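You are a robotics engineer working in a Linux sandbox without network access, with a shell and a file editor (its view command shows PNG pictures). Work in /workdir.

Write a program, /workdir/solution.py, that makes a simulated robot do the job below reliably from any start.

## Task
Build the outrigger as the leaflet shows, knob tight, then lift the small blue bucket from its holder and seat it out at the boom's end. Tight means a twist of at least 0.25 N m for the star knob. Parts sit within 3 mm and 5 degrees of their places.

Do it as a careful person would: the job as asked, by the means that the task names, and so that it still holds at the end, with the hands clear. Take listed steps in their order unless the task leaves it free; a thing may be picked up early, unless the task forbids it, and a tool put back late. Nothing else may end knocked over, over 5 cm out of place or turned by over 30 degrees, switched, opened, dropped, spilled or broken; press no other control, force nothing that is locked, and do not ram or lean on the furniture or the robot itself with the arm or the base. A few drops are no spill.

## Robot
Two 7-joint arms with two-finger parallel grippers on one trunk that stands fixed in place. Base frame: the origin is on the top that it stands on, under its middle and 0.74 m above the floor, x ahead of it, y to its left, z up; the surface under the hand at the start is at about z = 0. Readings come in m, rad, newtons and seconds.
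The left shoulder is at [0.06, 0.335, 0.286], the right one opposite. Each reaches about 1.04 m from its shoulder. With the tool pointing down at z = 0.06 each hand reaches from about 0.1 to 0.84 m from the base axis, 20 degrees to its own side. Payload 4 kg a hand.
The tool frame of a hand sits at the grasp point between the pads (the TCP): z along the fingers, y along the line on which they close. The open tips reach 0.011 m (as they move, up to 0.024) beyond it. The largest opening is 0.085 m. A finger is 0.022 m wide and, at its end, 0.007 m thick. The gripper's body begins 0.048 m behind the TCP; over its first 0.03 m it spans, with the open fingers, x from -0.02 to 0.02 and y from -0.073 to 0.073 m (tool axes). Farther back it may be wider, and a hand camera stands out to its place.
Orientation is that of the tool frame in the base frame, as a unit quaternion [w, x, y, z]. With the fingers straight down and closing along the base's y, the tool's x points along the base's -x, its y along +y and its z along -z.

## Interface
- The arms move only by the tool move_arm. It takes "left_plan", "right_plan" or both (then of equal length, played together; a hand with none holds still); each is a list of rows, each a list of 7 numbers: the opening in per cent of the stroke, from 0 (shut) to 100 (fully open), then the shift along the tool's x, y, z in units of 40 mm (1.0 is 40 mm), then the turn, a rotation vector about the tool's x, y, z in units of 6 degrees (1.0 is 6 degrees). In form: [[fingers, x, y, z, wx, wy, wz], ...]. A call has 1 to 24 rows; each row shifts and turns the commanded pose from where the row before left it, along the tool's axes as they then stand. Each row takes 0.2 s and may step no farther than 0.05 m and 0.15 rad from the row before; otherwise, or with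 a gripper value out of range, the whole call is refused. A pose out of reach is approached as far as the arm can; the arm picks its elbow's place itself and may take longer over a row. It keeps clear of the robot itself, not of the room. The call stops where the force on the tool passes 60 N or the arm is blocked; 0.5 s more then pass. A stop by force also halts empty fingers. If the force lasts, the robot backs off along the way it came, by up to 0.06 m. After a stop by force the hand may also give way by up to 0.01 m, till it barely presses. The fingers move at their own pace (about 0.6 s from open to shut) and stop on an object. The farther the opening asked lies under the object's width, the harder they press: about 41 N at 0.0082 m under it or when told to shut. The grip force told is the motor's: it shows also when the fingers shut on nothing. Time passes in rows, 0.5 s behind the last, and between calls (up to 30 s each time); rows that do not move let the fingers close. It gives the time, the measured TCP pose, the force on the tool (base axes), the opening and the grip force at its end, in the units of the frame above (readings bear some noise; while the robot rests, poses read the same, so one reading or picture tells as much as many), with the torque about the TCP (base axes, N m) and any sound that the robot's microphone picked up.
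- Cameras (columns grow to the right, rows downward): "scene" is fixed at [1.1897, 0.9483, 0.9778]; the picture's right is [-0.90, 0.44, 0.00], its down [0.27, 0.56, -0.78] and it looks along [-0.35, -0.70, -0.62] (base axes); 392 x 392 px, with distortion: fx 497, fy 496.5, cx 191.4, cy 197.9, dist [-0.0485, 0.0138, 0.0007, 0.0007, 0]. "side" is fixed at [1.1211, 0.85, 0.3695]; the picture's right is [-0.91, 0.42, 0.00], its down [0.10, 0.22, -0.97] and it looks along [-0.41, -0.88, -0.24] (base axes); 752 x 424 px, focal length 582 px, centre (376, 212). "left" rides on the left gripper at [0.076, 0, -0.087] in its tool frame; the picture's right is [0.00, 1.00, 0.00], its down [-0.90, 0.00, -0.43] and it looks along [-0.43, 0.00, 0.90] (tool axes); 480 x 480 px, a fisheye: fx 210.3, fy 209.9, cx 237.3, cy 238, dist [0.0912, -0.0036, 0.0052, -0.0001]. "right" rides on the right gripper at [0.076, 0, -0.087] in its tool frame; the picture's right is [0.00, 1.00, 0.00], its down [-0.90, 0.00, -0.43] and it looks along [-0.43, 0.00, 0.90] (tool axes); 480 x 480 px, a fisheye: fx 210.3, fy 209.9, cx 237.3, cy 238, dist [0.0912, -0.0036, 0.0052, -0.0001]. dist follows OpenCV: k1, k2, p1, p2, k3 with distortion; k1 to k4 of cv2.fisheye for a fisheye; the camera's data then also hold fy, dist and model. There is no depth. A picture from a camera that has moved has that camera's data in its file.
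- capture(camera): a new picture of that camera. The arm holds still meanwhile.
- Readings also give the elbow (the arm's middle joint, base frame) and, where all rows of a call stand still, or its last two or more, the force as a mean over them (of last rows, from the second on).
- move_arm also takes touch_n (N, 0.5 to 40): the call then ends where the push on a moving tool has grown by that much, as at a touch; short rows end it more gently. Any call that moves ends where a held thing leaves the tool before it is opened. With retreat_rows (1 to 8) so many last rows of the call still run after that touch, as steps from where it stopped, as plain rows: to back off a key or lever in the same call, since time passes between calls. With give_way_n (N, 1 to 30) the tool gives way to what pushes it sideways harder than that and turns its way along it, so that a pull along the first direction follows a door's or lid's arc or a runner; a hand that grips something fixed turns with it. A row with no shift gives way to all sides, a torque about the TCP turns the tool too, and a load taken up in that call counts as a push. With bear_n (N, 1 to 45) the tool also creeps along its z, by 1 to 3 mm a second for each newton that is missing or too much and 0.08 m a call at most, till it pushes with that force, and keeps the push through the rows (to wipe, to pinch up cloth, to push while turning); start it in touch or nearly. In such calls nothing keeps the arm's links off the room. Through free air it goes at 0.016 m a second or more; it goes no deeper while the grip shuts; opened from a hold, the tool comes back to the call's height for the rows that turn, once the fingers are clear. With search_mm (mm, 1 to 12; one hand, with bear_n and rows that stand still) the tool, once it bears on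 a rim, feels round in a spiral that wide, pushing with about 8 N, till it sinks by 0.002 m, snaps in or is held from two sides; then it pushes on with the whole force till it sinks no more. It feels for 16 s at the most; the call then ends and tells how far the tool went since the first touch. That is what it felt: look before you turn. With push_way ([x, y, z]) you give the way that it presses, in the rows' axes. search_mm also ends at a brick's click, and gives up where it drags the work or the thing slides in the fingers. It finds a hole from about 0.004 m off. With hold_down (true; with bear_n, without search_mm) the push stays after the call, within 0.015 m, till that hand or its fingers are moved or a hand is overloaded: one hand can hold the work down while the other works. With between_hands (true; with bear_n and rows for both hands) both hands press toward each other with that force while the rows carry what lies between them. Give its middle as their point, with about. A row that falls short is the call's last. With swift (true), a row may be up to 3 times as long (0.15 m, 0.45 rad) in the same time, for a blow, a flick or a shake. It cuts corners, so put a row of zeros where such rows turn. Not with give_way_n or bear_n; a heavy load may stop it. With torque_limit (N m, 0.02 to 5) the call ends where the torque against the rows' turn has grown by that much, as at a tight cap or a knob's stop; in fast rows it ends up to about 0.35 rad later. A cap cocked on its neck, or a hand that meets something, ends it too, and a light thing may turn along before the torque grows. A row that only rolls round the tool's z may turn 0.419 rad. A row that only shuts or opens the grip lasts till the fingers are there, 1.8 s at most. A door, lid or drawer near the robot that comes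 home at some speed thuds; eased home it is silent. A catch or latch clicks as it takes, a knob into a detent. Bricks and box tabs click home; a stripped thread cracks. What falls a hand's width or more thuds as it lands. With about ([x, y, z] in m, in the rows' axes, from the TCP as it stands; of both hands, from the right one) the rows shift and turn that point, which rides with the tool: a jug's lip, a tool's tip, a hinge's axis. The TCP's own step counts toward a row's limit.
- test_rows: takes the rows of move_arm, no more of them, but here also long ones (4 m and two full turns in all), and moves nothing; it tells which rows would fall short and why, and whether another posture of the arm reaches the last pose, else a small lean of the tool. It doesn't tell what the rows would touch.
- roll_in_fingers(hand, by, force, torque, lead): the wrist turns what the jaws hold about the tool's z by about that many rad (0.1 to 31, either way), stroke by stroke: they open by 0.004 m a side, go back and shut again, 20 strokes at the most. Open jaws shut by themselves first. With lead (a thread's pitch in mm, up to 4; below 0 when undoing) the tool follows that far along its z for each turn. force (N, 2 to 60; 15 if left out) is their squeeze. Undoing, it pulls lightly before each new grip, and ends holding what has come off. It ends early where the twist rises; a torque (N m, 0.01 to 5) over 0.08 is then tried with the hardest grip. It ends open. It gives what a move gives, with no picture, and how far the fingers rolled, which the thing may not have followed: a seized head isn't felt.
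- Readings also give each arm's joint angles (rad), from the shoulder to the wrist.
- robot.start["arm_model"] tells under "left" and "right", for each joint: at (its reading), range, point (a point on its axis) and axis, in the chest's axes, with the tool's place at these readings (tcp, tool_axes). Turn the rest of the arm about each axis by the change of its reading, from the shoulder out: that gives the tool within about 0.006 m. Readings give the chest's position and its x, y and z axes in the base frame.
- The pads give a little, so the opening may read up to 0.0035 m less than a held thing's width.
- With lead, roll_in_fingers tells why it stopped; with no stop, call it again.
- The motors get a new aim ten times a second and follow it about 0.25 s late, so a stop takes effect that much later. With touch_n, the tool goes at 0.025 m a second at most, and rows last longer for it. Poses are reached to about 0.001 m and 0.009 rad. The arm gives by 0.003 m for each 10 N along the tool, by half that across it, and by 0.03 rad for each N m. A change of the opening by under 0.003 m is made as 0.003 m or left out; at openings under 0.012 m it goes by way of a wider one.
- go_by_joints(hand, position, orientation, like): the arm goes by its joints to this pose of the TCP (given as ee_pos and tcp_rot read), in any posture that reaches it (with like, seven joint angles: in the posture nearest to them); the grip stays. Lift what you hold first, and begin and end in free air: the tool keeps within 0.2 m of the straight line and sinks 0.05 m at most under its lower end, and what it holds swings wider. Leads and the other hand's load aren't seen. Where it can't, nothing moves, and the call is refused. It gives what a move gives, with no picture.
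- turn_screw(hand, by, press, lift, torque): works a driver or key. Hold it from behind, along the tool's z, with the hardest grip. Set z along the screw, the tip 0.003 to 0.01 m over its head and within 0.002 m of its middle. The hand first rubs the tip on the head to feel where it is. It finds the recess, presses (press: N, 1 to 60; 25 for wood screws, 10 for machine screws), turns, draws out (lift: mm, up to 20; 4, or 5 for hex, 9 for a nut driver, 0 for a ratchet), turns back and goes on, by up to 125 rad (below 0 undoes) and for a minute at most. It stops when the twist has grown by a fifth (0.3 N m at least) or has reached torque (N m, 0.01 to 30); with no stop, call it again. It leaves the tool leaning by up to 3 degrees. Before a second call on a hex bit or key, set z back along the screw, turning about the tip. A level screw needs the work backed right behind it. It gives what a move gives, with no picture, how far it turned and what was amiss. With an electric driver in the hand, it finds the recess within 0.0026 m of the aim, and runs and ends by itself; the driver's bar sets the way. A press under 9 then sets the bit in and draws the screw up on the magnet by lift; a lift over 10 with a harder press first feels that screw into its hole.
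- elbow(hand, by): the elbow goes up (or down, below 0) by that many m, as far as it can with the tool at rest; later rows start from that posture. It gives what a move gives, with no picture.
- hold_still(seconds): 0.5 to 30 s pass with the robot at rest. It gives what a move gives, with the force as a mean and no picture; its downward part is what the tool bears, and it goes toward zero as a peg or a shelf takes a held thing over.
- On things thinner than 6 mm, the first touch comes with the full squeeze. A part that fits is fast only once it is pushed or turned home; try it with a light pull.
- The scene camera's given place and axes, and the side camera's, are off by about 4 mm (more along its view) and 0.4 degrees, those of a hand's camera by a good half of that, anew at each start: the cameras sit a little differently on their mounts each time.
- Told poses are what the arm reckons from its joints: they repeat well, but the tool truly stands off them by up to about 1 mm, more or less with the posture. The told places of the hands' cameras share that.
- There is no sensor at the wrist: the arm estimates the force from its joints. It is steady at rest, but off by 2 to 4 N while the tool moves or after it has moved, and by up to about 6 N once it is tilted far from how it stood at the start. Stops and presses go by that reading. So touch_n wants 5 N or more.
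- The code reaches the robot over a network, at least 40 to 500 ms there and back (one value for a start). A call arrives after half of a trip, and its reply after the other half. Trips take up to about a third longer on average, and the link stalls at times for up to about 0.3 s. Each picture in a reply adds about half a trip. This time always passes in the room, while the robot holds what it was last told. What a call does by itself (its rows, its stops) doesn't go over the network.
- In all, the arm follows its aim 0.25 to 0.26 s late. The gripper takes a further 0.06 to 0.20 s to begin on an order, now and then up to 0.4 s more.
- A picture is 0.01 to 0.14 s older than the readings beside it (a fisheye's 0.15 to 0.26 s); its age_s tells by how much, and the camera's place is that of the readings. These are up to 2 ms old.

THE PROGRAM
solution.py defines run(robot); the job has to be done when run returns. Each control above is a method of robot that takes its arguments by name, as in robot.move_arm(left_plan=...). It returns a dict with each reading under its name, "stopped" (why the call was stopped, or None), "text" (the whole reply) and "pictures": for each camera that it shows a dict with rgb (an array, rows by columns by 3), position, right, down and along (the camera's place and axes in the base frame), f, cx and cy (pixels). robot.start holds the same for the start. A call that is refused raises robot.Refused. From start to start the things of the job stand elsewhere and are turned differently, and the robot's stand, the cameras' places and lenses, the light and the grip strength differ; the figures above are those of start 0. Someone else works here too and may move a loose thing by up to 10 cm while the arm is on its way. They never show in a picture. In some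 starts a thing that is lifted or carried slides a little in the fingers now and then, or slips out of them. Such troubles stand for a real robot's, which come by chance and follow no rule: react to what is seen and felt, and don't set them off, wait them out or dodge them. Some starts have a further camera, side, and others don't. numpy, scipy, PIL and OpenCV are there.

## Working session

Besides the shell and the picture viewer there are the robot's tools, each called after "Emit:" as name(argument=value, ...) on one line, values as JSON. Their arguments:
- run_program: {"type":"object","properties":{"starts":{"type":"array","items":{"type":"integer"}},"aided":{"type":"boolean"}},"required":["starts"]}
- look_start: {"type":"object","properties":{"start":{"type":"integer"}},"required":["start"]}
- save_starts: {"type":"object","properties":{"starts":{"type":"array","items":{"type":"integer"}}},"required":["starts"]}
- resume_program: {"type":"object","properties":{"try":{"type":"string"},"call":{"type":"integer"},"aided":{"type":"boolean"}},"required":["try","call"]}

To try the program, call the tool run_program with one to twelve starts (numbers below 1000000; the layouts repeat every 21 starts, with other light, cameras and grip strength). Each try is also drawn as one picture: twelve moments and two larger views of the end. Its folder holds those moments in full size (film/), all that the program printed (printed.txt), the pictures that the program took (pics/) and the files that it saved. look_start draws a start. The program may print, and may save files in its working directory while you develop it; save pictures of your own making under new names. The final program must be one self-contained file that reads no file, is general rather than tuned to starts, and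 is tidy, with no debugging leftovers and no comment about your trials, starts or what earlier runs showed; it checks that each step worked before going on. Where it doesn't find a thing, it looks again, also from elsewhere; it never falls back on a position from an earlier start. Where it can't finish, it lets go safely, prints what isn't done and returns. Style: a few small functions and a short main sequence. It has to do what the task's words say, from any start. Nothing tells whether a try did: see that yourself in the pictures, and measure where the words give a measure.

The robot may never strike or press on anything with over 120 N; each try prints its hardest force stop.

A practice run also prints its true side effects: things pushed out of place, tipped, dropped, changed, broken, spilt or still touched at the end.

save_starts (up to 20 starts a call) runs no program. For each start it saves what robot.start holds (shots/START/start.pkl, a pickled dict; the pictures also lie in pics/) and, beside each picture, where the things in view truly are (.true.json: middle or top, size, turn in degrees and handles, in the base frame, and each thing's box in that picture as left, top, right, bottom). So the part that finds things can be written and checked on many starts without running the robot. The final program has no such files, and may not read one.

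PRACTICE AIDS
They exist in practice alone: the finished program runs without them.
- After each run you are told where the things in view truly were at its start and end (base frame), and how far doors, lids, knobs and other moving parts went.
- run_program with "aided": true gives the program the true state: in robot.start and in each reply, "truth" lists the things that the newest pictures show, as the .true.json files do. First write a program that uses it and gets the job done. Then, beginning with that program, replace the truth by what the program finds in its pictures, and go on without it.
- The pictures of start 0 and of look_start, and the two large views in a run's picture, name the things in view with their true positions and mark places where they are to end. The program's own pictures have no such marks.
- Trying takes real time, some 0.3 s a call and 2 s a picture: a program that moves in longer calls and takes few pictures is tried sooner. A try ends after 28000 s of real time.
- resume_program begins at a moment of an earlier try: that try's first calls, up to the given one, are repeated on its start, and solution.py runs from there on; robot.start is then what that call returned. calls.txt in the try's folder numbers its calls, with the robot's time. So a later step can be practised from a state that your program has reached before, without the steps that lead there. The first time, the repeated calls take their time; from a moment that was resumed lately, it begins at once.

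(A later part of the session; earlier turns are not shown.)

```bash
cd /workdir && cat src/e_arm.py src/f_plan.py
```

```text
# ---------------------------------------------------------------- arms

UPPER, FORE, HAND, REACH, STROKE = 0.421, 0.314, 0.3095, 0.722, 0.085
ROW = np.r_[[0.04] * 3, [np.radians(6)] * 3]


def stepped(waypoints, to_pose, pace=1.0):
    """Poses a row apart that lead through waypoints, starting and ending gently."""
    fine = np.vstack([np.linspace(a, b, 12) for a, b in zip(waypoints, waypoints[1:])])
    poses = [to_pose(point) for point in fine]
    steps = np.array([difference(a, b) for a, b in zip(poses, poses[1:])])
    way = np.r_[0, np.cumsum(np.maximum(length(steps[:, :3]) / 0.035, length(steps[:, 3:]) / 0.11) / pace + 1e-9)]
    speeds = np.minimum(np.arange(1, np.ceil(way[-1]) + 3), 3)
    marks = np.cumsum(np.minimum(speeds, speeds[::-1]))
    return [to_pose(np.array([np.interp(mark, way, column) for column in fine.T])) for mark in marks * way[-1] / marks[-1]]


class Arm:
    """One arm: its readings, the pose that it was last told (aim), and what it holds."""

    def __init__(self, robot, side):
        self.robot, self.side, self.opening, self.load, self.shunned = robot, side, 100, None, []
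        model = robot.start["arm_model"][side]
        self.shoulder = np.array([*model["point"][0][:2], robot.start["chest position"][2]])
        self.winding = np.sign(model["axis"][0][2])
        self.mount = camera_mount(robot.start["pictures"][side])
        self.read(robot.start)

    def read(self, reply):
        self.tool = self.aim = frame(*reply[self.side + "_ee_pos"])
        self.tool[:3, :3] = Rotation.from_quat(np.roll(reply[self.side + "_tcp_rot"], -1)).as_matrix()
        self.width, self.elbow, self.joints = (reply[f"{self.side}_{key}"] for key in ("gripper_width", "elbow", "joint angles"))
        self.stopped = reply["stopped"] or ""
        if self.load:
            self.load.pose = self.tool @ self.held

    def play(self, poses, **how):
        """Moves through poses and comes to rest, unless the robot stops on the way."""
        poses = poses + [poses[-1]] * 3
        for part in np.array_split(poses, -(-len(poses) // 24)):
            rows = [[self.opening, *(difference(a, b) / ROW).tolist()] for a, b in zip([self.aim, *part], part)]
            self.read(self.robot.move_arm(**{self.side + "_plan": rows}, **how))
            miss = difference(self.tool, part[-1])
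            if self.stopped or "bear_n" in how:
                return
            if "touch_n" in how or length(miss[:3]) < 0.001 and length(miss[3:]) < 0.0045:
                self.aim = part[-1]
            elif length(miss[:3]) > 0.008 or length(miss[3:]) > 0.03:
                raise Trouble(f"the {self.side} arm fell short")

    def slide(self, target, pace=0.4, **how):
        """Moves straight to a pose."""
        start = self.aim
        self.play(stepped([np.zeros(6), difference(start, target)], lambda step: start @ nudge(step), pace), **how)

    def grip(self, opening):
        self.opening = opening
        self.play([self.aim])

    def posture(self, pose):
        """A pose as the wrist's bearing and distance from the shoulder, the height, and the tool's twist and lean."""
        x, y, _ = pose[:3, 3] - HAND * pose[:3, 2] - self.shoulder
        bearing = np.degrees(np.arctan2(y, x))
        angles = Rotation.from_matrix((frame(yaw=-bearing) @ pose @ DOWN)[:3, :3]).as_euler("ZYX", degrees=True)
        return np.array([bearing, np.hypot(x, y), pose[2, 3], *angles])

    def posture_now(self):
        posture = self.posture(self.aim)
        posture[3] += 360 * round((self.winding * np.degrees(self.joints[6]) - posture[3]) / 360)
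        return posture

    def pose(self, posture):
        bearing, radius, z, twist, pitch, roll = posture
        pose = frame(*self.shoulder, bearing) @ frame(radius, 0, 0, twist, pitch, roll) @ DOWN @ frame(z=HAND)
        pose[2, 3] = z
        return pose

    def above(self, pose, rise):
        """The pose raised, with the wrist drawn in as far as that needs."""
        posture = self.posture(raised(pose, rise))
        height = self.links(pose)[2][2] + rise - self.shoulder[2]
        posture[1] = min(posture[1], np.sqrt(max((REACH - 0.001) ** 2 - height ** 2, 0)))
        return self.pose(posture)

    def links(self, pose):
        """Shoulder, raised elbow and wrist for a pose of the tool."""
        wrist = pose[:3, 3] - HAND * pose[:3, 2]
        span, way = length(wrist - self.shoulder), unit(wrist - self.shoulder)
        along = min((span ** 2 + UPPER ** 2 - FORE ** 2) / (2 * span), UPPER)
        return self.shoulder, self.shoulder + along * way + np.sqrt(UPPER ** 2 - along ** 2) * unit(UP - way * way[2]), wrist

    def reaches(self, pose):
        shoulder, elbow, wrist = self.links(pose)
        bend = unit(wrist - elbow) @ pose[:3, 2]
        return 0.28 < length(wrist - shoulder) < REACH and length((wrist - shoulder)[:2]) > 0.2 and bend > -0.35

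    def strain(self, pose):
        """How awkward a pose is: stretched, folded, crowded, twisted, leaning, with a straight wrist, or tried in vain."""
        if pose[2, 2] > -0.3 or not self.reaches(pose):
            return np.inf
        bearing, _, _, twist, _, _ = self.posture(pose)
        if abs(twist) > 150 or not -100 < bearing * np.sign(self.shoulder[1]) < 150:
            return np.inf
        shoulder, elbow, wrist = self.links(pose)
        span, bend = length(wrist - shoulder), np.cross(unit(wrist - elbow), pose[:3, 2]) @ unit(np.cross(UP, wrist - shoulder))
        crowding = 0.21 - length((wrist - shoulder * (1, -1, 1))[:2])
        failures = sum(apart(pose, other) < 0.02 and length(difference(pose, other)[3:]) < 0.3 for other in self.shunned)
        return (40 * max(span - 0.69, 0.35 - span, crowding, 0) + (twist / 150) ** 4 + 2 * (1 + pose[2, 2])
                + 8 * max(0.3 - bend, 0) + 0.6 * failures)

    def bulk(self, pose):
        """Balls (x, y, z, radius) that fill the arm's links, the hand's body and its camera."""
        shoulder, elbow, wrist = self.links(pose)
        links = np.vstack([np.linspace(shoulder, elbow, 8)[3:], np.linspace(elbow, wrist, 6)[1:]])
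        hand = apply(pose, np.array([(0, 0, -z) for z in (0.125, 0.155, 0.185, 0.22, 0.26)] + [(0.072, 0, -0.1)]))
        return np.c_[np.vstack([links, hand]), [0.065] * 10 + [0.044] * 5 + [0.033]]

    def mirrored(self):
        """Whether the arm reaches backward over its shoulder, which leaves its first joint little room."""
        return abs(self.winding * np.degrees(self.joints[0]) - self.posture(self.tool)[0]) > 80

    def face_forward(self):
        bearing, _, _, twist, _, _ = self.winding * np.radians(self.posture_now())
        orientation = np.roll(Rotation.from_matrix(self.tool[:3, :3]).as_quat(), 1)
        self.read(self.robot.go_by_joints(hand=self.side, position=self.tool[:3, 3].tolist(), orientation=orientation.tolist(),
                                          like=[bearing, 0.4, 0, 1.4, 0, 1.3, twist]))

    def raise_elbow(self):
        if self.elbow[2] < self.links(self.tool)[1][2] - 0.03:
            self.read(self.robot.elbow(hand=self.side, by=0.25))

    def look(self, picture=None):
        """What the hand's camera sees past the gripper."""
        picture = picture or self.robot.capture(camera=self.side)["pictures"][self.side]
        return View(picture, self.tool @ self.mount).behind([apply(self.tool, piece) for piece in gripper_pieces(self.width)])
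# ---------------------------------------------------------------- keeping clear

HEIGHTS = (0, 0.08, 0.11, 0.14, 0.17, 0.21, 0.26, 0.29, 0.32, 0.36, 0.41, 0.46)
# A detour: the share of the sweep at which it turns, and the wrist's distance from the shoulder there.
DETOURS = list(itertools.product((0.5, 0.25, 0.75, 0, 1), (None, 0.55, 0.48, 0.62, 0.69, 0.41, 0.33)))
# Ways to travel, the best first: room at the ends, least height, berth round the bucket, pace, detours.
Care = collections.namedtuple("Care", "room floor berth pace detours")
CARES = [Care(0.02, 0.1, 0.11, 1.0, DETOURS[:1]), Care(0.012, 0.1, 0.11, 0.6, DETOURS),
         Care(0.003, 0.045, 0.095, 0.4, DETOURS), Care(0.003, 0.045, 0.0, 0.4, DETOURS)]
# Where an idle hand may wait: the wrist's distance from the shoulder and the tool's height.
RESTS = [(0.36, 0.34), (0.42, 0.46), (0.55, 0.38)]


class Obstacles:
    def __init__(self, things):
        self.solids = np.vstack([thing.shape.solids for thing in things])
        self.frames = inv(np.array([thing.pose for thing in things for _ in thing.shape.solids]))

    def distances(self, points):
        return gaps(np.swapaxes(apply(self.frames, points), 0, 1), self.solids).min(1)

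    def clearance(self, arm, pose, points):
        """The least gap round the arm at this pose, and round points that ride with its tool."""
        balls = arm.bulk(pose)
        return min((self.distances(balls[:, :3]) - balls[:, 3]).min(), self.distances(apply(pose, points)).min())


def finger_points(width):
    return np.vstack(gripper_pieces(width))


def arm_as_thing(arm):
    balls = np.vstack([arm.bulk(arm.tool), [*arm.tool[:3, 3] - 0.04 * arm.tool[:3, 2], 0.07]])
    return Thing("arm", np.eye(4), Shape([post(x, y, r, z - r, z + r) for x, y, z, r in balls]))


def route(arm, target, obstacles, lowest=0.0, mouth=None):
    """The lowest way up, across and down to a pose that keeps the arm and its load clear of things.

    The load goes round the bucket's mouth if it can: what fell in there could not be fetched out."""
    points = finger_points(max(arm.width, arm.opening * STROKE / 100))
    load = apply(arm.held, arm.load.shape.skin) if arm.load else np.zeros((0, 3))
    points, ends, start, goal = np.vstack([points, load]), (arm.aim, target), arm.posture_now(), arm.posture(target)
    spare = [max(obstacles.clearance(arm, end, points) - 0.003, -1e-6) for end in ends]

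    def passes(pose, care):
        need = min(0.02, *[care.room + length((pose - end)[:2, 3]) / 10 for end in ends])
        return (arm.reaches(pose) and apply(pose, points)[:, 2].min() > care.floor
                and (mouth is None or (length(apply(pose, load)[:, :2] - mouth) > care.berth).all())
                and obstacles.clearance(arm, pose, points) > need)

    for care, height in itertools.product(CARES, HEIGHTS):
        first, last = (arm.posture(arm.above(end, max(0, max(height, lowest) - end[2, 3]))) for end in ends)
        first[3] = start[3]
        if all(obstacles.clearance(arm, pose, points) > min(room, care.room)
               for leg, room in zip(([start, first], [last, goal]), spare) for pose in stepped(leg, arm.pose)):
            for share, radius in care.detours:
                via = first + share * (last - first)
                via[1] = radius or via[1]
                if all(passes(pose, care) for pose in stepped([first, via, last], arm.pose)[1:]):
                    return stepped([start, first, via, last, goal], arm.pose, min(care.pace, 0.7 if arm.load else 1.0))
    raise Trouble(f"there is no clear way for the {arm.side} arm")


def separation(a, b):
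    return (length(a[:, None, :3] - b[:, :3]) - a[:, 3:] - b[:, 3]).min()


def make_way(arm, swept, obstacles):
    """Takes an idle arm out of the space that the other one is about to sweep; tells whether it could."""
    if separation(arm.bulk(arm.tool), swept) > 0.1 and arm.tool[2, 3] > 0.28:
        return True
    bearings = np.sign(arm.shoulder[1]) * np.arange(-75, 136, 15)
    rests = [arm.pose((bearing, radius, z, 0, 0, 0)) for bearing in bearings for radius, z in RESTS]
    for rest in sorted(rests, key=lambda pose: apart(pose, arm.tool) / 20 - min(separation(arm.bulk(pose), swept), 0.2)):
        if separation(arm.bulk(rest), swept) > 0.03 and obstacles.clearance(arm, rest, finger_points(STROKE)) > 0.03:
            with contextlib.suppress(Trouble):
                arm.play(route(arm, rest, obstacles, 0.32))
                return not arm.stopped
    return False


# ---------------------------------------------------------------- choosing a grasp

WIDTHS = {"riser": 0.036, "boom": 0.034, "knob": 0.04, "cross": 0.024, "sleeve": 0.0158, "bucket": 0.0087}
SYMMETRY = {"riser": 2, "boom": 1, "knob": 72, "cross": 4, "sleeve": 36, "bucket": 1}
# How far the line of closing may slope on a flat part (degrees): as a rule, and at need.
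ROLLS = {"riser": (9, 13), "boom": (9, 13), "cross": (0, 8), "knob": (0, 4)}
# Where the finger tips go on each part (the camera is on the side of x), and how little that is liked.
HOLDS = {"riser": [(frame(x, 0, 0.007), 15 * abs(x)) for x in (0, -0.025, 0.025, -0.05, 0.05)],
         "boom": [(frame(x, 0, 0.0015, yaw), 50 * abs(x - 0.003) + (yaw == 0) / 2)
                  for x in (0.003, -0.007, 0.013, -0.017, 0.023) for yaw in (180, 0)],
         "knob": [(frame(z=0.004), 0)],
         "cross": [(frame(0.045, 0, 0.003, yaw), (yaw == 0) * 1.5) for yaw in (180, 0)],
         "sleeve": [(frame(z=0.038), 0)],
         "bucket": [(frame(yaw=turn) @ frame(0, 0.072, 0.107, roll=-8.5) @ frame(yaw=yaw), abs(turn) / 150)
                    for turn in (-60, -40, -20, 0, 20, 40, 60, 160, 180, -160) for yaw in (0, 180)]}
# Where a fallen part can be pinched (the jaws close along y), and the width of a flat one that lies on its side.
PINCHES = {"riser": [frame(x, 0, 0.016) for x in (0, -0.025, 0.025, -0.05, 0.05)],
           "boom": [frame(x, 0, 0.006) for x in (0.003, -0.007, 0.013, -0.017, 0.023, -0.032, 0.038)],
           "knob": [turn @ frame(z=0.01) for turn in turns(24)[:12]],
           "cross": [turn @ frame(0.045, 0, 0.007) for turn in turns(4)],
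           "sleeve": [turn @ frame(z=0.043) for turn in turns(24)[:12]],
           "bucket": [turn @ frame(0, 0.073, 0.118, roll=-8.5) for turn in turns(24)]}
ON_SIDE = {"riser": 0.032, "boom": 0.012}
# Where the hands may meet to pass a part.
MEETINGS = [frame(x, y, z, yaw) for x in (0.3, 0.42, 0.54) for y in (-0.3, -0.15, 0, 0.15, 0.3) for z in (0.18, 0.28, 0.38)
            for yaw in range(-150, -29, 20)]
Plan = collections.namedtuple("Plan", "cost arm thing pick place held then", defaults=[None])


def on_side(thing):
    return thing.name in ON_SIDE and abs(thing.pose[2, 1]) > abs(thing.pose[2, 2])


def width_of(thing):
    return (ON_SIDE if on_side(thing) else WIDTHS)[thing.name]


def open_width(thing):
    return width_of(thing) + (0.034 if thing.name == "bucket" else 0.018)


def grasp_at(hold, width, lean=0, roll=0):
    """The tool's pose when its lowest finger tip is level with a hold, leaning away from its camera."""
    pose = frame(roll=roll) @ frame(pitch=-lean) @ DOWN @ frame(z=-0.015)
    return hold @ raised(pose, -apply(pose, finger_points(width))[:, 2].min())


def pinches(thing, leans):
    """The ways to take a fallen part by a pair of its sides, with the hand clear of the rest of it."""
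    places = [pinch @ frame(roll=90 * on_side(thing)) for pinch in PINCHES[thing.name]]
    least, ups = min(abs((thing.pose @ place)[2, 1]) for place in places), [(thing.pose @ place)[2, :3] for place in places]
    for (place, up), side, lean, depth in itertools.product(zip(places, ups), turns(2), leans, (0.009, 0.0045, -0.003)):
        grasp = grasp_at(place @ frame(pitch=np.degrees(np.arctan2(up[0], up[2]))) @ side @ frame(z=-depth), width_of(thing), lean)
        free = abs(grasp[:3, 2] @ place[:3, 0]) < 0.8 or thing.name in ("knob", "sleeve")
        if abs(up[1]) < least + 0.3 and free and (depth > 0 or thing.name == "riser") and (grasp[2, 2] < 0 or thing.name != "bucket"):
            yield grasp, 20 * abs(place[0, 3]) * (thing.name in ON_SIDE) + 60 * (0.009 - depth)


def grasps(thing, fine):
    """The ways to hold a part, in coarse or fine steps: the tool's pose in the part's frame, and a cost."""
    width, leans = WIDTHS[thing.name], range(-25, 66, 5) if fine else (0, 10, 20, 30, 40, 50, -15)
    if thing.tumbled:
        return list(pinches(thing, leans))
    if thing.lies():
        return [(inv(LYING) @ grasp_at(frame(x, 0, 0.0012, 180), width, lean, roll), 40 * (0.014 - x) + abs(roll) / 12)
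                for x in (0.014, 0, -0.014) for lean in (leans if fine else (0, 15, 35, 45, 55)) for roll in (0, -12, 12)]
    most = ROLLS.get(thing.name, (0, 0))[fine]
    return [(grasp_at(hold, width, lean, roll), cost + abs(roll) / 2.5 + abs(lean) / 40)
            for hold, cost in HOLDS[thing.name] for lean in leans for roll in {0, *range(-most, most + 1, 2)}]


def lift_for(thing):
    """How far a part has to go straight up to be free of what it stands on."""
    return 0.06 if thing.pose[2, 3] > 0.009 else 0.02


def in_reach(arm, poses, rise):
    """Of (pose, cost) options those that an arm reaches, as (cost, pose), the cheapest first."""
    costs = [(cost + max(arm.strain(pose), arm.strain(raised(pose, rise))), pose) for pose, cost in poses]
    return sorted((option for option in costs if option[0] < np.inf), key=lambda option: option[0])


def best_pose(arm, options, rise, points, obstacles):
    """Of (cost, pose) options, cheapest first, the best one where the hand has room to come and go."""
    best = np.inf, None
    for cost, pose in options:
        if (cost < best[0] and apply(pose, points)[:, 2].min() > 0.001 and (arm.bulk(pose) @ (0, 0, 1, -1)).min() > 0
                and obstacles.clearance(arm, pose, points) > 0.0005):
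            room = min(obstacles.clearance(arm, backed(pose, z), points) for z in (0.008, 0.03, rise))
            if room > 0.003:
                best = min(best, (cost + 120 * max(0.016 - room, 0), pose), key=lambda option: option[0])
    return best


def plan_move(arms, thing, seats, entry, obstacles, fine=False):
    """The arm and the grasp that best take a part to one of its (pose, cost) seats, or None."""
    aspects = [np.eye(4), inv(LYING) @ frame(yaw=180) @ LYING] if thing.lies() else turns(1 if thing.tumbled else SYMMETRY[thing.name])
    lift, points, best, least = lift_for(thing), finger_points(open_width(thing)), None, np.inf
    options = [(in_reach(arm, [(thing.pose @ aspect @ grasp, cost) for aspect in aspects], lift), arm, grasp)
               for grasp, cost in grasps(thing, fine) for arm in arms]
    for picks, arm, grasp in sorted((option for option in options if option[0]), key=lambda option: option[0][0][0]):
        if picks[0][0] > least - 0.4:
            break
        pick_cost, pick = best_pose(arm, picks, max(lift, 0.05), points, obstacles)
        places = in_reach(arm, [(seat @ grasp, pick_cost + cost) for seat, cost in seats if pick_cost < least], entry)
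        cost, place = best_pose(arm, [option for option in places if option[0] < least], entry + 0.03, points, obstacles)
        if cost < least:
            best, least = Plan(cost, arm, thing, pick, place, inv(grasp) if thing.lies() else inv(pick) @ thing.pose), cost
    return best if best or fine else plan_move(arms, thing, seats, entry, obstacles, True)


# ---------------------------------------------------------------- turning a part over

def hands_apart(give, take):
    """Whether two hands can have hold of one part at once, and each open and draw back."""
    pieces = [np.vstack(pair) for pair in zip(gripper_pieces(width_of(give.thing)), gripper_pieces(open_width(give.thing)))]
    solids = np.array([[*(piece.max(0) + piece.min(0)) / 2, *np.ptp(piece, axis=0) / 2, 0] for piece in pieces])
    points = np.vstack([finger_points(width_of(take.thing)), finger_points(open_width(take.thing))])
    return all(gaps(apply(frame(z=a) @ give.held @ inv(take.held) @ frame(z=-b), points)[:, None], solids).min() > 0.004
               for a, b in ((0, 0), (0.012, 0), (0, 0.012)))


def meeting(give, take, obstacles):
    """The best pose in the air for a part between two hands that lean alike, or None."""
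    left, right = (inv(plan.held)[:3] for plan in sorted((give, take), key=lambda plan: plan.arm.side))
    across, up, axes = unit(left[:, 2] - right[:, 2]), -unit(left[:, 2] + right[:, 2]), np.eye(4)
    axes[:3] = np.c_[across, np.cross(up, across), up, (left + right)[:, 3] / 2]

    def tools(pose):
        return [(plan.arm, pose @ inv(plan.held) @ frame(z=-back)) for plan in (give, take) for back in (0, 0.11)]

    options = [(sum(arm.strain(tool) for arm, tool in tools(place @ inv(axes))) + 4 * apart(place, take.place), place @ inv(axes))
               for place in MEETINGS]
    for cost, pose in sorted(options, key=lambda option: option[0]):
        skin = apply(pose, give.thing.shape.skin)
        if (cost < 15 and skin[:, 2].min() > 0.11 and obstacles.distances(skin).min() > 0.04
                and all(obstacles.clearance(arm, tool, finger_points(STROKE)) > 0.03 for arm, tool in tools(pose))):
            return pose
    return None


def plan_handover(arms, thing, seats, obstacles):
    """A plan for one hand to hold a fallen part up, and then for the other to stand it on a seat; or None."""
    def feasible(part, poses, rise):
        points = finger_points(open_width(part))
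        for arm, (grasp, extra) in itertools.product(arms, grasps(part, False)):
            if part.tumbled or abs(grasp[2, 1]) < 0.01:
                cost, pose = best_pose(arm, in_reach(arm, [(pose @ grasp, cost) for pose, cost in poses], rise), 0.05, points, obstacles)
                if cost < np.inf:
                    yield Plan(cost + extra / 2, arm, part, pose, pose, inv(grasp))

    gives = list(feasible(thing, [(thing.pose, 0)], lift_for(thing)))
    takes = [take._replace(held=take.held @ turn) for take in feasible(Thing(thing.name, np.eye(4)), seats, 0.01)
             for turn in turns(min(SYMMETRY[thing.name], 12))]
    pairs = [(give.cost + take.cost + 5 * (1 - give.held[2, :3] @ take.held[2, :3]), give, take) for give in gives for take in takes
             if give.arm is not take.arm and -0.6 < give.held[2, :3] @ take.held[2, :3] < 0.5]
    ordered = (pair for pair in sorted(pairs, key=lambda pair: pair[0]) if hands_apart(*pair[1:]))
    for _, give, take in itertools.islice(ordered, 60):
        pose = meeting(give, take, obstacles)
        if pose is not None:
            return give._replace(place=pose @ inv(give.held), then=take._replace(pick=pose @ inv(take.held)))
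    return None
```

```bash
cd /workdir && cat src/g_bench.py src/h_job.py
```

```text
# ---------------------------------------------------------------- the bench

# Places to look down from, in the plate's frame: a first round, then one from elsewhere and lower.
STATIONS = [[(-0.22, -0.08, 0.32), (0.04, -0.1, 0.32), (0.28, -0.06, 0.32), (0.48, 0.0, 0.32), (0.15, 0.14, 0.32)],
            [(-0.25, 0.15, 0.32), (-0.1, -0.2, 0.2), (0.16, -0.2, 0.2), (0.45, -0.2, 0.2), (0.4, 0.2, 0.32), (0.2, 0.05, 0.24)]]
# Out of bounds, in the plate's frame: the wall behind it, what lies beyond the table's edge, and all that is far off.
LIMITS = Shape([block(-0.6, 0, 0.3, 3, 0, 1.2), block(0, -1.27, 3, 2, -0.1, 0), block(0, 1.5, 3, 2, -0.1, 0)])
COUNTS = {"leaflet": 1, "bucket": 1, "strip": 1, "cross": 1, "knob": 1, "boom": 1, "riser": 1, "sleeve": 4}


class Bench:
    """Both arms, and what is known of the things on the table."""

    def __init__(self, robot):
        self.robot, self.things, self.earlier, self.views = robot, [], [], []
        self.arms = [Arm(robot, side) for side in ("left", "right")]
        columns = [post(*arm.shoulder[:2], 0.055, 0, 0.35) for arm in self.arms]
        self.fixtures = [Thing("trunk", np.eye(4), Shape(columns + [post(0, 0, 0.06, 0, 0.14), post(0, 0, 0.025, 0, 1.0)]))]

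    def named(self, name, seated=None):
        return [thing for thing in self.things if thing.name == name and seated in (None, thing.seated)]

    def other(self, arm):
        return self.arms[arm is self.arms[0]]

    def obstacles(self, *but, more=()):
        return Obstacles([thing for thing in self.fixtures + self.things if thing not in but] + list(more))

    def cross_to(self, arm, target, lowest=0.0):
        """Takes an arm to a pose, clear of the things; the other arm makes way or is gone round."""
        idle, mouth = self.other(arm), next((thing.pose[:2, 3] for thing in self.named("bucket") if thing is not arm.load), None)
        path = route(arm, target, self.obstacles(arm.load), lowest, mouth)
        load = apply(arm.held, arm.load.shape.skin[::4]) if arm.load else np.zeros((0, 3))
        swept = np.vstack([np.vstack([arm.bulk(pose), np.insert(apply(pose, load), 3, 0, axis=1)]) for pose in path])
        if idle.load or not make_way(idle, swept, self.obstacles(more=[arm_as_thing(arm)])):
            path = route(arm, target, self.obstacles(arm.load, more=[arm_as_thing(idle)]), lowest, mouth)
        arm.play(path)
        if arm.stopped:
            raise Trouble(arm.stopped.split(";")[0].split(": ")[-1])

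    def travel(self, arm, target, lowest=0.0):
        """Takes an arm to a pose in the posture that the plans count on: facing forward, the elbow high."""
        if arm.mirrored() and not arm.load:
            with contextlib.suppress(Trouble, self.robot.Refused):
                self.cross_to(arm, arm.above(arm.aim, 0.42 - arm.aim[2, 3]))
                arm.face_forward()
        self.cross_to(arm, target, lowest)
        arm.raise_elbow()

    def look_over(self, point):
        """A picture, if one can be had, with a hand's camera over a point and its tool at that height."""
        obstacles, options = self.obstacles(), []
        for arm, twist, turn, z in itertools.product(self.arms, (0, -60, 60), (0, -15, 15), {point[2], max(point[2], 0.32)}):
            x, y, _ = point - arm.shoulder
            pose = arm.above(arm.pose((np.degrees(np.arctan2(y, x)) + turn, max(np.hypot(x, y) - 0.07, 0.33), z, twist, 0, 0)), 0)
            cost = length((pose @ arm.mount)[:2, 3] - point[:2]) + 0.02 * arm.strain(pose) + (z - point[2]) / 2
            if cost < np.inf and obstacles.clearance(arm, pose, finger_points(STROKE)) > 0.03:
                options.append((cost, arm, pose))
        for _, arm, pose in sorted(options, key=lambda option: option[0])[:6]:
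            with contextlib.suppress(Trouble):
                self.travel(arm, pose, pose[2, 3])
                return [arm.look().behind(arm_as_thing(self.other(arm)).hulls())]
        return []

    def look_at(self, pose):
        return self.look_over(pose[:3, 3] + 0.19 * UP)

    def find_plate(self):
        """Finds the fixed plate, which sets the place of the work and its limits."""
        pictures, hands = self.robot.start["pictures"], [arm.side for arm in self.arms]
        views = [arm.look(pictures[arm.side]) for arm in self.arms] + [View(pictures[key]) for key in pictures if key not in hands]
        for x, y in ((0.45, 0), (0.4, -0.3), (0.4, 0.3), (0.3, -0.5), (0.3, 0.5), (0, 0)):
            for score, self.plate in candidates(views, "plate", (0.4, 0), 0.85, self.fixtures):
                if score > 0.3:
                    turn_to_marks(views, self.plate, 2)
                    self.things, self.plate.seated = [self.plate], True
                    return self.fixtures.append(Thing("limits", self.plate.pose, LIMITS))
            views += self.look_over(np.array([x, y, 0.32])) if x else []
        raise Trouble("the plate was not found")

    def survey(self):
        """Looks over the table and finds anew all that is loose; looks again from elsewhere for what is missing."""
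        self.views, self.earlier = [], list(self.things)
        for stations in STATIONS:
            for station in stations:
                self.views += self.look_over(apply(self.plate.pose, np.array(station)))
            self.sort_out(self.views)
            if all(len(self.named(name)) == count for name, count in COUNTS.items() if name != "strip"):
                return

    def sort_out(self, views):
        """Finds the loose things in pictures, the large ones first, so that what they hide is left out."""
        self.things = [thing for thing in self.things if thing.seated or thing.name == "holder"]
        built = [hull for thing in self.things if thing.name in WIDTHS for hull in thing.hulls()]
        views = [view.behind(built) for view in views]
        if not built:
            self.plate.refit(views)
        for name, count in COUNTS.items():
            if len(self.named(name)) < count:
                self.find(views, name, count)
            for lost in self.earlier:
                if lost.name == name and name in WIDTHS and len(self.named(name)) < count and not self.stayed(lost, self.things):
                    self.things += self.inspect(name, lost.middle(), self.views)
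            if name != "strip":
                views = [view.behind([hull for thing in self.named(name, False) for hull in thing.hulls()]) for view in views]

    @staticmethod
    def stayed(thing, others):
        return any(other.name == thing.name and not other.tumbled and apart(other.pose, thing.pose) < 0.006 for other in others)

    def find(self, views, name, count):
        """Adds the things of one kind that pictures show. A doubtful one has to pass a closer look.

        A part that has moved may have turned over, which does not show from above."""
        for score, thing in candidates(views, name, apply(self.plate.pose, np.array([0.12, 0, 0])), 0.62, self.things + self.fixtures):
            if score < 0.16 or len(self.named(name)) == count:
                return
            if taken(thing.middle(), self.things + self.fixtures):
                continue
            if name in WIDTHS and name != "sleeve" and len(self.earlier) > 1 and not self.stayed(thing, self.earlier):
                self.things += self.inspect(name, thing.middle(), self.views)
            elif name in ("leaflet", "bucket") or score > 0.5 and not thing.lies() or thing.refit(self.look_at(thing.pose)) > 0.6:
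                self.things.append(thing)
                if name == "bucket":
                    turn_to_marks(views + self.look_over(thing.pose[:3, 3] + 0.3 * UP), thing, 360)
                if name == "bucket" and thing.pose[2, 3] > 0.007:
                    self.things = [other for other in self.things if other.name != "holder"] + [Thing("holder", raised(thing.pose, -0.014))]

    def inspect(self, name, centre, views=()):
        """Looks from three sides at a place, or at what pictures show near it; gives the part there, if any, as a list."""
        known = self.things + [thing for thing in self.earlier if not self.named(thing.name) and thing.name != name]
        if views:
            share, thing = fallen(sorted(views, key=lambda view: length(view.pose[:3, 3] - centre))[:3], name, centre, known)
            if share < 0.4:
                return []
            centre = thing.middle()
        height = max(0.13 + SHAPES[name].radius / 2, centre[2] + 0.12) + 0.1 * (name == "bucket")
        close = [view for turn in turns(3) for view in self.look_over(centre * (1, 1, 0) + apply(turn, np.array([0.11, 0, height])))]
        share, thing = fallen(close, name, centre, known) if len(close) > 1 else (0, None)
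        if share > 0.55 and name == "bucket":
            turn_to_marks(close, thing, 360)
        return [thing] if share > 0.55 and not taken(thing.middle(), self.named(name)) else []

    def free_spots(self, thing, goal, reserved):
        """(Pose, cost) seats on bare table amid the known things, clear of them and of reserved room."""
        outline = cv2.convexHull(np.float32([other.pose[:2, 3] for other in self.things] + [arm.shoulder[:2] for arm in self.arms]))
        cells = [cell for cell in grid(goal[:3, 3], 0.6)[::7, ::7].reshape(-1, 3)
                 if cv2.pointPolygonTest(outline, tuple(cell[:2]), True) > 0.01]
        obstacles, spots = self.obstacles(thing, more=reserved), []
        foot = np.unique((thing.shape.skin * (100, 100, 0)).round(), axis=0) / 100
        for cell in sorted(cells, key=lambda cell: length(cell - goal[:3, 3]) + length(cell - thing.pose[:3, 3]) / 2):
            for turn in turns(12):
                points = apply(frame(*cell) @ turn, foot)
                if obstacles.distances(points).min() > 0.04 and evidence(self.views, points, "table").min() > 0:
                    spots.append((frame(*cell) @ turn, len(spots) / 200))
            if len(spots) > 150:
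                break
        return spots
# ---------------------------------------------------------------- handling parts

# Each part in the leaflet's order: what it goes on, its seat there, and how far above that it enters.
Step = collections.namedtuple("Step", "name base seat entry")
STEPS = [Step("riser", "plate", frame(z=0.012), 0.067), Step("boom", "plate", frame(0.07, 0, 0.044), 0.035),
         Step("knob", "plate", frame(-0.045, 0, 0.0633), 0.016), Step("cross", "boom", frame(0.135, 0, 0.012), 0.013),
         *[Step("sleeve", "cross", frame(*pin), 0.034) for pin in PINS], Step("bucket", "cross", frame(z=0.014), 0.058)]
# How a part may have slid in the fingers, the least first, each with the share of its outline that is good enough.
SLIDES = [([frame()], 0.7)] + [([frame(x, 0, z, pitch=pitch) for x in (-0.006, 0, 0.006) for z in (0, 0.006, 0.012)
                                 for pitch in range(-most, most + 1, 5)], 0.5) for most in (10, 35)]


def still_held(arm):
    return abs(arm.width + 0.001 - arm.span) < 0.004


def measure_hold(bench, arm):
    """Sees how the load lies in the fingers; gives the picture with the load masked.

    One picture tells little about depth, so a slide to the side has to fit clearly better than a sag."""
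    if not still_held(arm):
        raise Trouble(f"the {arm.load.name} is not in the fingers")
    view = arm.look().behind([hull for thing in bench.named(arm.load.name) if thing is not arm.load for hull in thing.hulls()])
    small = arm.load.name in ("sleeve", "knob")
    spread = (0.002, 0.0002, 0.003, 0.003, 0.02, 0.003) if small else (0.002, 0.0005, 0.002, 0.03, 0.04, 0.01)
    pads = arm.tool @ frame(pitch=np.degrees(np.arctan2(-arm.tool[2, 0], -arm.tool[2, 2])))
    outline = Moved(arm.load.shape, inv(pads) @ arm.tool @ arm.held)
    sagged, share = fit([view], outline, pads, (0.0001, *spread[1:]))
    for slides, enough in SLIDES:
        slid, other_share = best_fit([view], outline, [pads @ slide for slide in slides], spread)
        if max(share, other_share) > enough:
            arm.load.pose = (slid if other_share > share + 0.07 else sagged) @ outline.pose
            arm.held = inv(arm.tool) @ arm.load.pose
            return view.behind(arm.load.hulls())
    raise Trouble(f"the {arm.load.name} lies askew in the fingers")


def hover(bench, arm, thing, pose):
    """Brings a hand over a grasp, opened for that part."""
    arm.span = width_of(thing)
    arm.opening = arm.wide = 100 * open_width(thing) / STROKE
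    bench.travel(arm, arm.above(backed(pose, 0.05), 0))


def reach_down(arm, pose):
    """Lowers the open fingers round a part."""
    arm.slide(backed(pose, 0.025))
    arm.slide(pose, touch_n=10)
    if apart(arm.tool, pose) > 0.003:
        raise Trouble("the fingers met something on their way down")


def pick_up(bench, plan):
    """Looks at a part from close by, grips it and lifts it."""
    arm, thing = plan.arm, plan.thing
    hover(bench, arm, thing, plan.pick)
    before = thing.pose
    if thing.refit([arm.look()]) < 0.45 or apart(before, thing.pose) > 0.012:
        raise Trouble(f"the {thing.name} is not where it was")
    reach_down(arm, thing.pose @ inv(before) @ plan.pick)
    arm.grip(0)
    arm.load, arm.held, arm.origin = thing, plan.held, arm.tool
    if not still_held(arm):
        raise Trouble(f"the fingers missed the {thing.name}")
    arm.slide(raised(arm.aim, lift_for(thing)))


def hand_over(bench, give, take):
    """Holds a part up and has the other hand take it."""
    giver, taker = give.arm, take.arm
    bench.travel(giver, give.place)
    if not still_held(giver):
        raise Trouble(f"the {give.thing.name} is not in the fingers")
    hover(bench, taker, take.thing, backed(take.pick @ frame(z=-0.11), -0.05))
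    taker.slide(take.pick @ frame(z=-0.03))
    taker.slide(take.pick, touch_n=8)
    if apart(taker.tool, take.pick) < 0.004:
        taker.grip(0)
    leaver = giver if still_held(taker) else taker
    if leaver is giver:
        taker.load, taker.held, taker.origin = give.thing, inv(taker.tool) @ giver.tool @ giver.held, take.place
    leaver.load = None
    leaver.grip(leaver.wide)
    leaver.slide(leaver.aim @ frame(z=-0.11))
    if leaver is taker:
        raise Trouble(f"the {taker.side} hand could not take the {give.thing.name}")


def height_over(arm, seat):
    return (arm.tool @ arm.held)[2, 3] - seat[2, 3]


def lower_onto(arm, seat, entry, home):
    """Lowers the load to within home of its seat, feeling round for the hole at need; tells whether it can be let go."""
    arm.slide(raised(seat, entry + 0.006) @ inv(arm.held), touch_n=12)
    for searches in range(3, -1, -1):
        if height_over(arm, seat) > 0.001:
            arm.slide(raised(arm.aim, -height_over(arm, seat) - 0.001), touch_n=8)
        if height_over(arm, seat) < home or not still_held(arm):
            return True
        if searches:
            arm.play([arm.aim], bear_n=8, search_mm=4, push_way=(-arm.tool[2, :3]).tolist())
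    return False


def let_go(arm):
    """Opens the fingers and draws them up and clear."""
    arm.load = None
    arm.grip(arm.wide)
    arm.slide(backed(arm.aim, 0.025))
    arm.slide(arm.above(arm.aim, 0.03))


def settle(bench, boom):
    """Presses the boom down between its studs, on which it may have wedged, and sideways against both to square it."""
    middle = Thing("boom", boom.pose @ frame(-0.07, 0, 0.0045))
    plan = plan_move(bench.arms, middle, [(middle.pose, 0)], 0.02, bench.obstacles(boom))
    if plan:
        hover(bench, plan.arm, boom, plan.pick)
        reach_down(plan.arm, plan.pick)
        plan.arm.grip(0)
        plan.arm.slide(raised(plan.arm.aim, -0.0045), touch_n=10)
        plan.arm.slide(frame(*0.002 * boom.pose[:3, 1]) @ plan.arm.aim)
        let_go(plan.arm)
    return plan and plan.arm


def sits_on(views, thing, seat):
    """Whether pictures show a part on its seat; the part's pose is set to what they show."""
    thing.pose = seat
    return thing.refit(views, guesses=GUESSES["knob"] if thing.name == "knob" else turns(1)) > 0.6 and apart(thing.pose, seat) < 0.004


def put_down(bench, plan, entry, base=None):
    """Takes the load to the planned place, which goes with its base or is on the table, and lets it go there.

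    A sleeve that is on its pin slides home by itself; to press or pull on it would lever the cross off."""
    arm, thing, planned = plan.arm, plan.arm.load, plan.place @ plan.held
    home = 0.02 if not base else entry - 0.008 if thing.name == "sleeve" else 0.003
    bench.travel(arm, arm.above(planned @ inv(arm.held), entry + 0.025))
    for _ in range(3):
        view, seat, seen = measure_hold(bench, arm), planned, copy.copy(base)
        if base and seen.refit([view], (0.001, 0.001, *FLAT[2:5], 0.005)) > 0.45:
            seat = seen.pose @ inv(base.pose) @ planned
        if lower_onto(arm, seat, entry, home):
            let_go(arm)
            thing.pose = seat
            return
        arm.slide(raised(arm.aim, entry + 0.02 - height_over(arm, seat)))
    raise Trouble(f"the {thing.name} did not go onto its seat")


def carry(bench, plan, entry, base=None):
    """Takes a part to the planned place and sees it resting there."""
    thing, last = plan.thing, plan.then or plan
    plan.arm.shunned += [plan.pick, plan.place]
    pick_up(bench, plan)
    measure_hold(bench, plan.arm)
    if plan.then:
        hand_over(bench, plan, plan.then)
    put_down(bench, last, entry, base)
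    nearest = base and thing.name == "boom" and settle(bench, thing) or last.arm
    if thing.tumbled:
        bench.things.remove(thing)
        bench.things += bench.inspect(thing.name, thing.middle())
    elif not sits_on([nearest.look()], thing, thing.pose):
        raise Trouble(f"the {thing.name} is not on its seat")
    plan.arm.shunned.clear()


def set_aside(bench, thing, goal):
    """Puts a part on a free spot of the table, as near to a goal as may be, and upright if that can be done."""
    earlier = itertools.takewhile(lambda step: step.name != thing.name, STEPS)
    spots, obstacles = bench.free_spots(thing, goal, footprints(bench, earlier)), bench.obstacles(thing)
    plan = plan_move(bench.arms, thing, spots, 0.01, obstacles)
    if not plan and thing.tumbled:
        plan = plan_handover(bench.arms, thing, spots, obstacles)
    if not plan and thing.pose[2, 2] < 0.7:
        plan = plan_move(bench.arms, thing, [(spot @ thing.attitude(), cost) for spot, cost in spots], 0.01, obstacles)
    if plan:
        carry(bench, plan, 0.01)
    return bool(plan)


# ---------------------------------------------------------------- the job

def seat_of(bench, step):
    """Where a part belongs, by its base as that was seen or as it is to stand."""
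    bases = bench.named(step.base, seated=True)
    return (bases[0].pose if bases else seat_of(bench, next(other for other in STEPS if other.name == step.base))) @ step.seat


def footprints(bench, steps):
    """The parts of these steps on their seats, drawn out down to the table."""
    def drawn_out(step):
        solids = SHAPES[step.name].solids + (0, 0, -0.1, 0, 0, 0.1, 0)
        return Thing(step.name, seat_of(bench, step), Shape(solids))
    return [drawn_out(step) for step in steps]


def plan_step(bench, step):
    """The best plan to bring one of the loose parts of a step to its seat, or None."""
    seat, count = seat_of(bench, step), SYMMETRY[step.name]
    seats = [(seat @ turn, 0) for turn in turns(count)]
    if step.name == "bucket":
        seat[:3, :3] = bench.plate.pose[:3, :3]
        seats = [(seat @ turn, 3 * (k > 0)) for k, turn in enumerate(turns(8))]
    plans = [plan_move(bench.arms, thing, seats, step.entry, bench.obstacles(thing))
             for thing in bench.named(step.name, False) if not thing.tumbled]
    return min(filter(None, plans), key=lambda plan: plan.cost, default=None)


def near(things, others, gap):
    """Those of the things that come within a gap of the others."""
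    return [thing for thing in things if Obstacles(others).distances(np.vstack(thing.hulls())).min() < gap]


def fit_part(bench, step):
    """Clears a part's seat, then brings the part there, by way of the table if no one grasp will do well."""
    regrasp = step.name != "bucket"
    for _ in range(8):
        parts, seat = bench.named(step.name, seated=False), seat_of(bench, step)
        if not parts:
            raise Trouble(f"no {step.name} was found")
        loose = [thing for name in WIDTHS if name not in (step.name, "bucket") for thing in bench.named(name, seated=False)]
        if any(set_aside(bench, thing, thing.pose) for thing in near(loose, footprints(bench, [step]), 0.02)):
            continue
        plan = plan_step(bench, step)
        if plan and plan.cost > 3.5 and regrasp and set_aside(bench, plan.thing, seat):
            regrasp = False
        elif plan:
            carry(bench, plan, step.entry, bench.named(step.base)[0])
            plan.thing.seated = True
            return plan.thing
        elif not any(set_aside(bench, thing, seat if thing in parts else thing.pose) for thing in parts + near(loose, parts, 0.08)):
            break
    raise Trouble(f"there is no way to bring the {step.name} to its seat")


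def twist_up(arm, by, torque):
    """Rolls the knob on in the fingers; tells whether its twist rose to the torque."""
    arm.read(arm.robot.roll_in_fingers(hand=arm.side, by=by, force=15, torque=torque, lead=1.25))
    return "rose to the torque" in arm.stopped and arm.width > 0.03


def tighten(bench, knob):
    """Turns the knob down its stud till it bears, then gives it a last, harder turn."""
    poses = [knob.pose @ turn @ grasp_at(frame(z=0.003), WIDTHS["knob"]) for turn in turns(24)]
    for arm, pose in sorted(itertools.product(bench.arms, poses), key=lambda option: option[0].strain(option[1]))[:3]:
        with contextlib.suppress(Trouble):
            hover(bench, arm, knob, pose)
            reach_down(arm, pose)
            tight = any(twist_up(arm, by, 0.3) and (twist_up(arm, 1, 0.5) or twist_up(arm, 1, 0.35)) for by in (15, 15, 15, 8))
            arm.slide(raised(arm.aim, 0.06))
            if tight:
                knob.pose = raised(knob.pose, -0.0073)
                return
        free_hands(bench)
    raise Trouble("the knob did not come tight")


def free_hands(bench):
    """Sets a part that is still held back where it came from, and raises the open hands."""
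    for arm in bench.arms:
        if arm.load and still_held(arm):
            with contextlib.suppress(Trouble):
                bench.travel(arm, arm.above(arm.origin, 0.06))
                arm.slide(raised(arm.origin, 0.02), touch_n=8)
            with contextlib.suppress(Trouble):
                arm.slide(raised(arm.aim, -apply(arm.tool @ arm.held, arm.load.shape.skin)[:, 2].min() - 0.005), touch_n=8)
        with contextlib.suppress(Trouble):
            if arm.opening == 0:
                let_go(arm)
            if arm.tool[2, 3] < 0.2:
                arm.slide(arm.above(arm.aim, 0.2 - arm.tool[2, 3]))


def do_step(bench, step):
    """Fits a part; after a mishap it frees the hands, looks at the seat and over the table, and tries again."""
    for attempts in range(5, -1, -1):
        try:
            return fit_part(bench, step)
        except Trouble as trouble:
            if not attempts:
                raise
            print(f"Looking again: {trouble}.")
        free_hands(bench)
        part = Thing(step.name, seat_of(bench, step))
        part.seated = sits_on(bench.look_at(part.pose), part, part.pose)
        bench.things += [part] * int(part.seated)
        bench.survey()
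        if part.seated:
            return part


def run(robot):
    bench, to_do = Bench(robot), list(STEPS)
    try:
        bench.find_plate()
        bench.survey()
        while to_do:
            part = do_step(bench, to_do[0])
            if part.name == "knob":
                tighten(bench, part)
            to_do.pop(0)
        print("The outrigger is built, the knob is tight and the bucket is seated.")
    except (Trouble, robot.Refused) as trouble:
        print(f"Stopped: {trouble}. Not done: {', '.join(step.name for step in to_do)}.")
    free_hands(bench)
```

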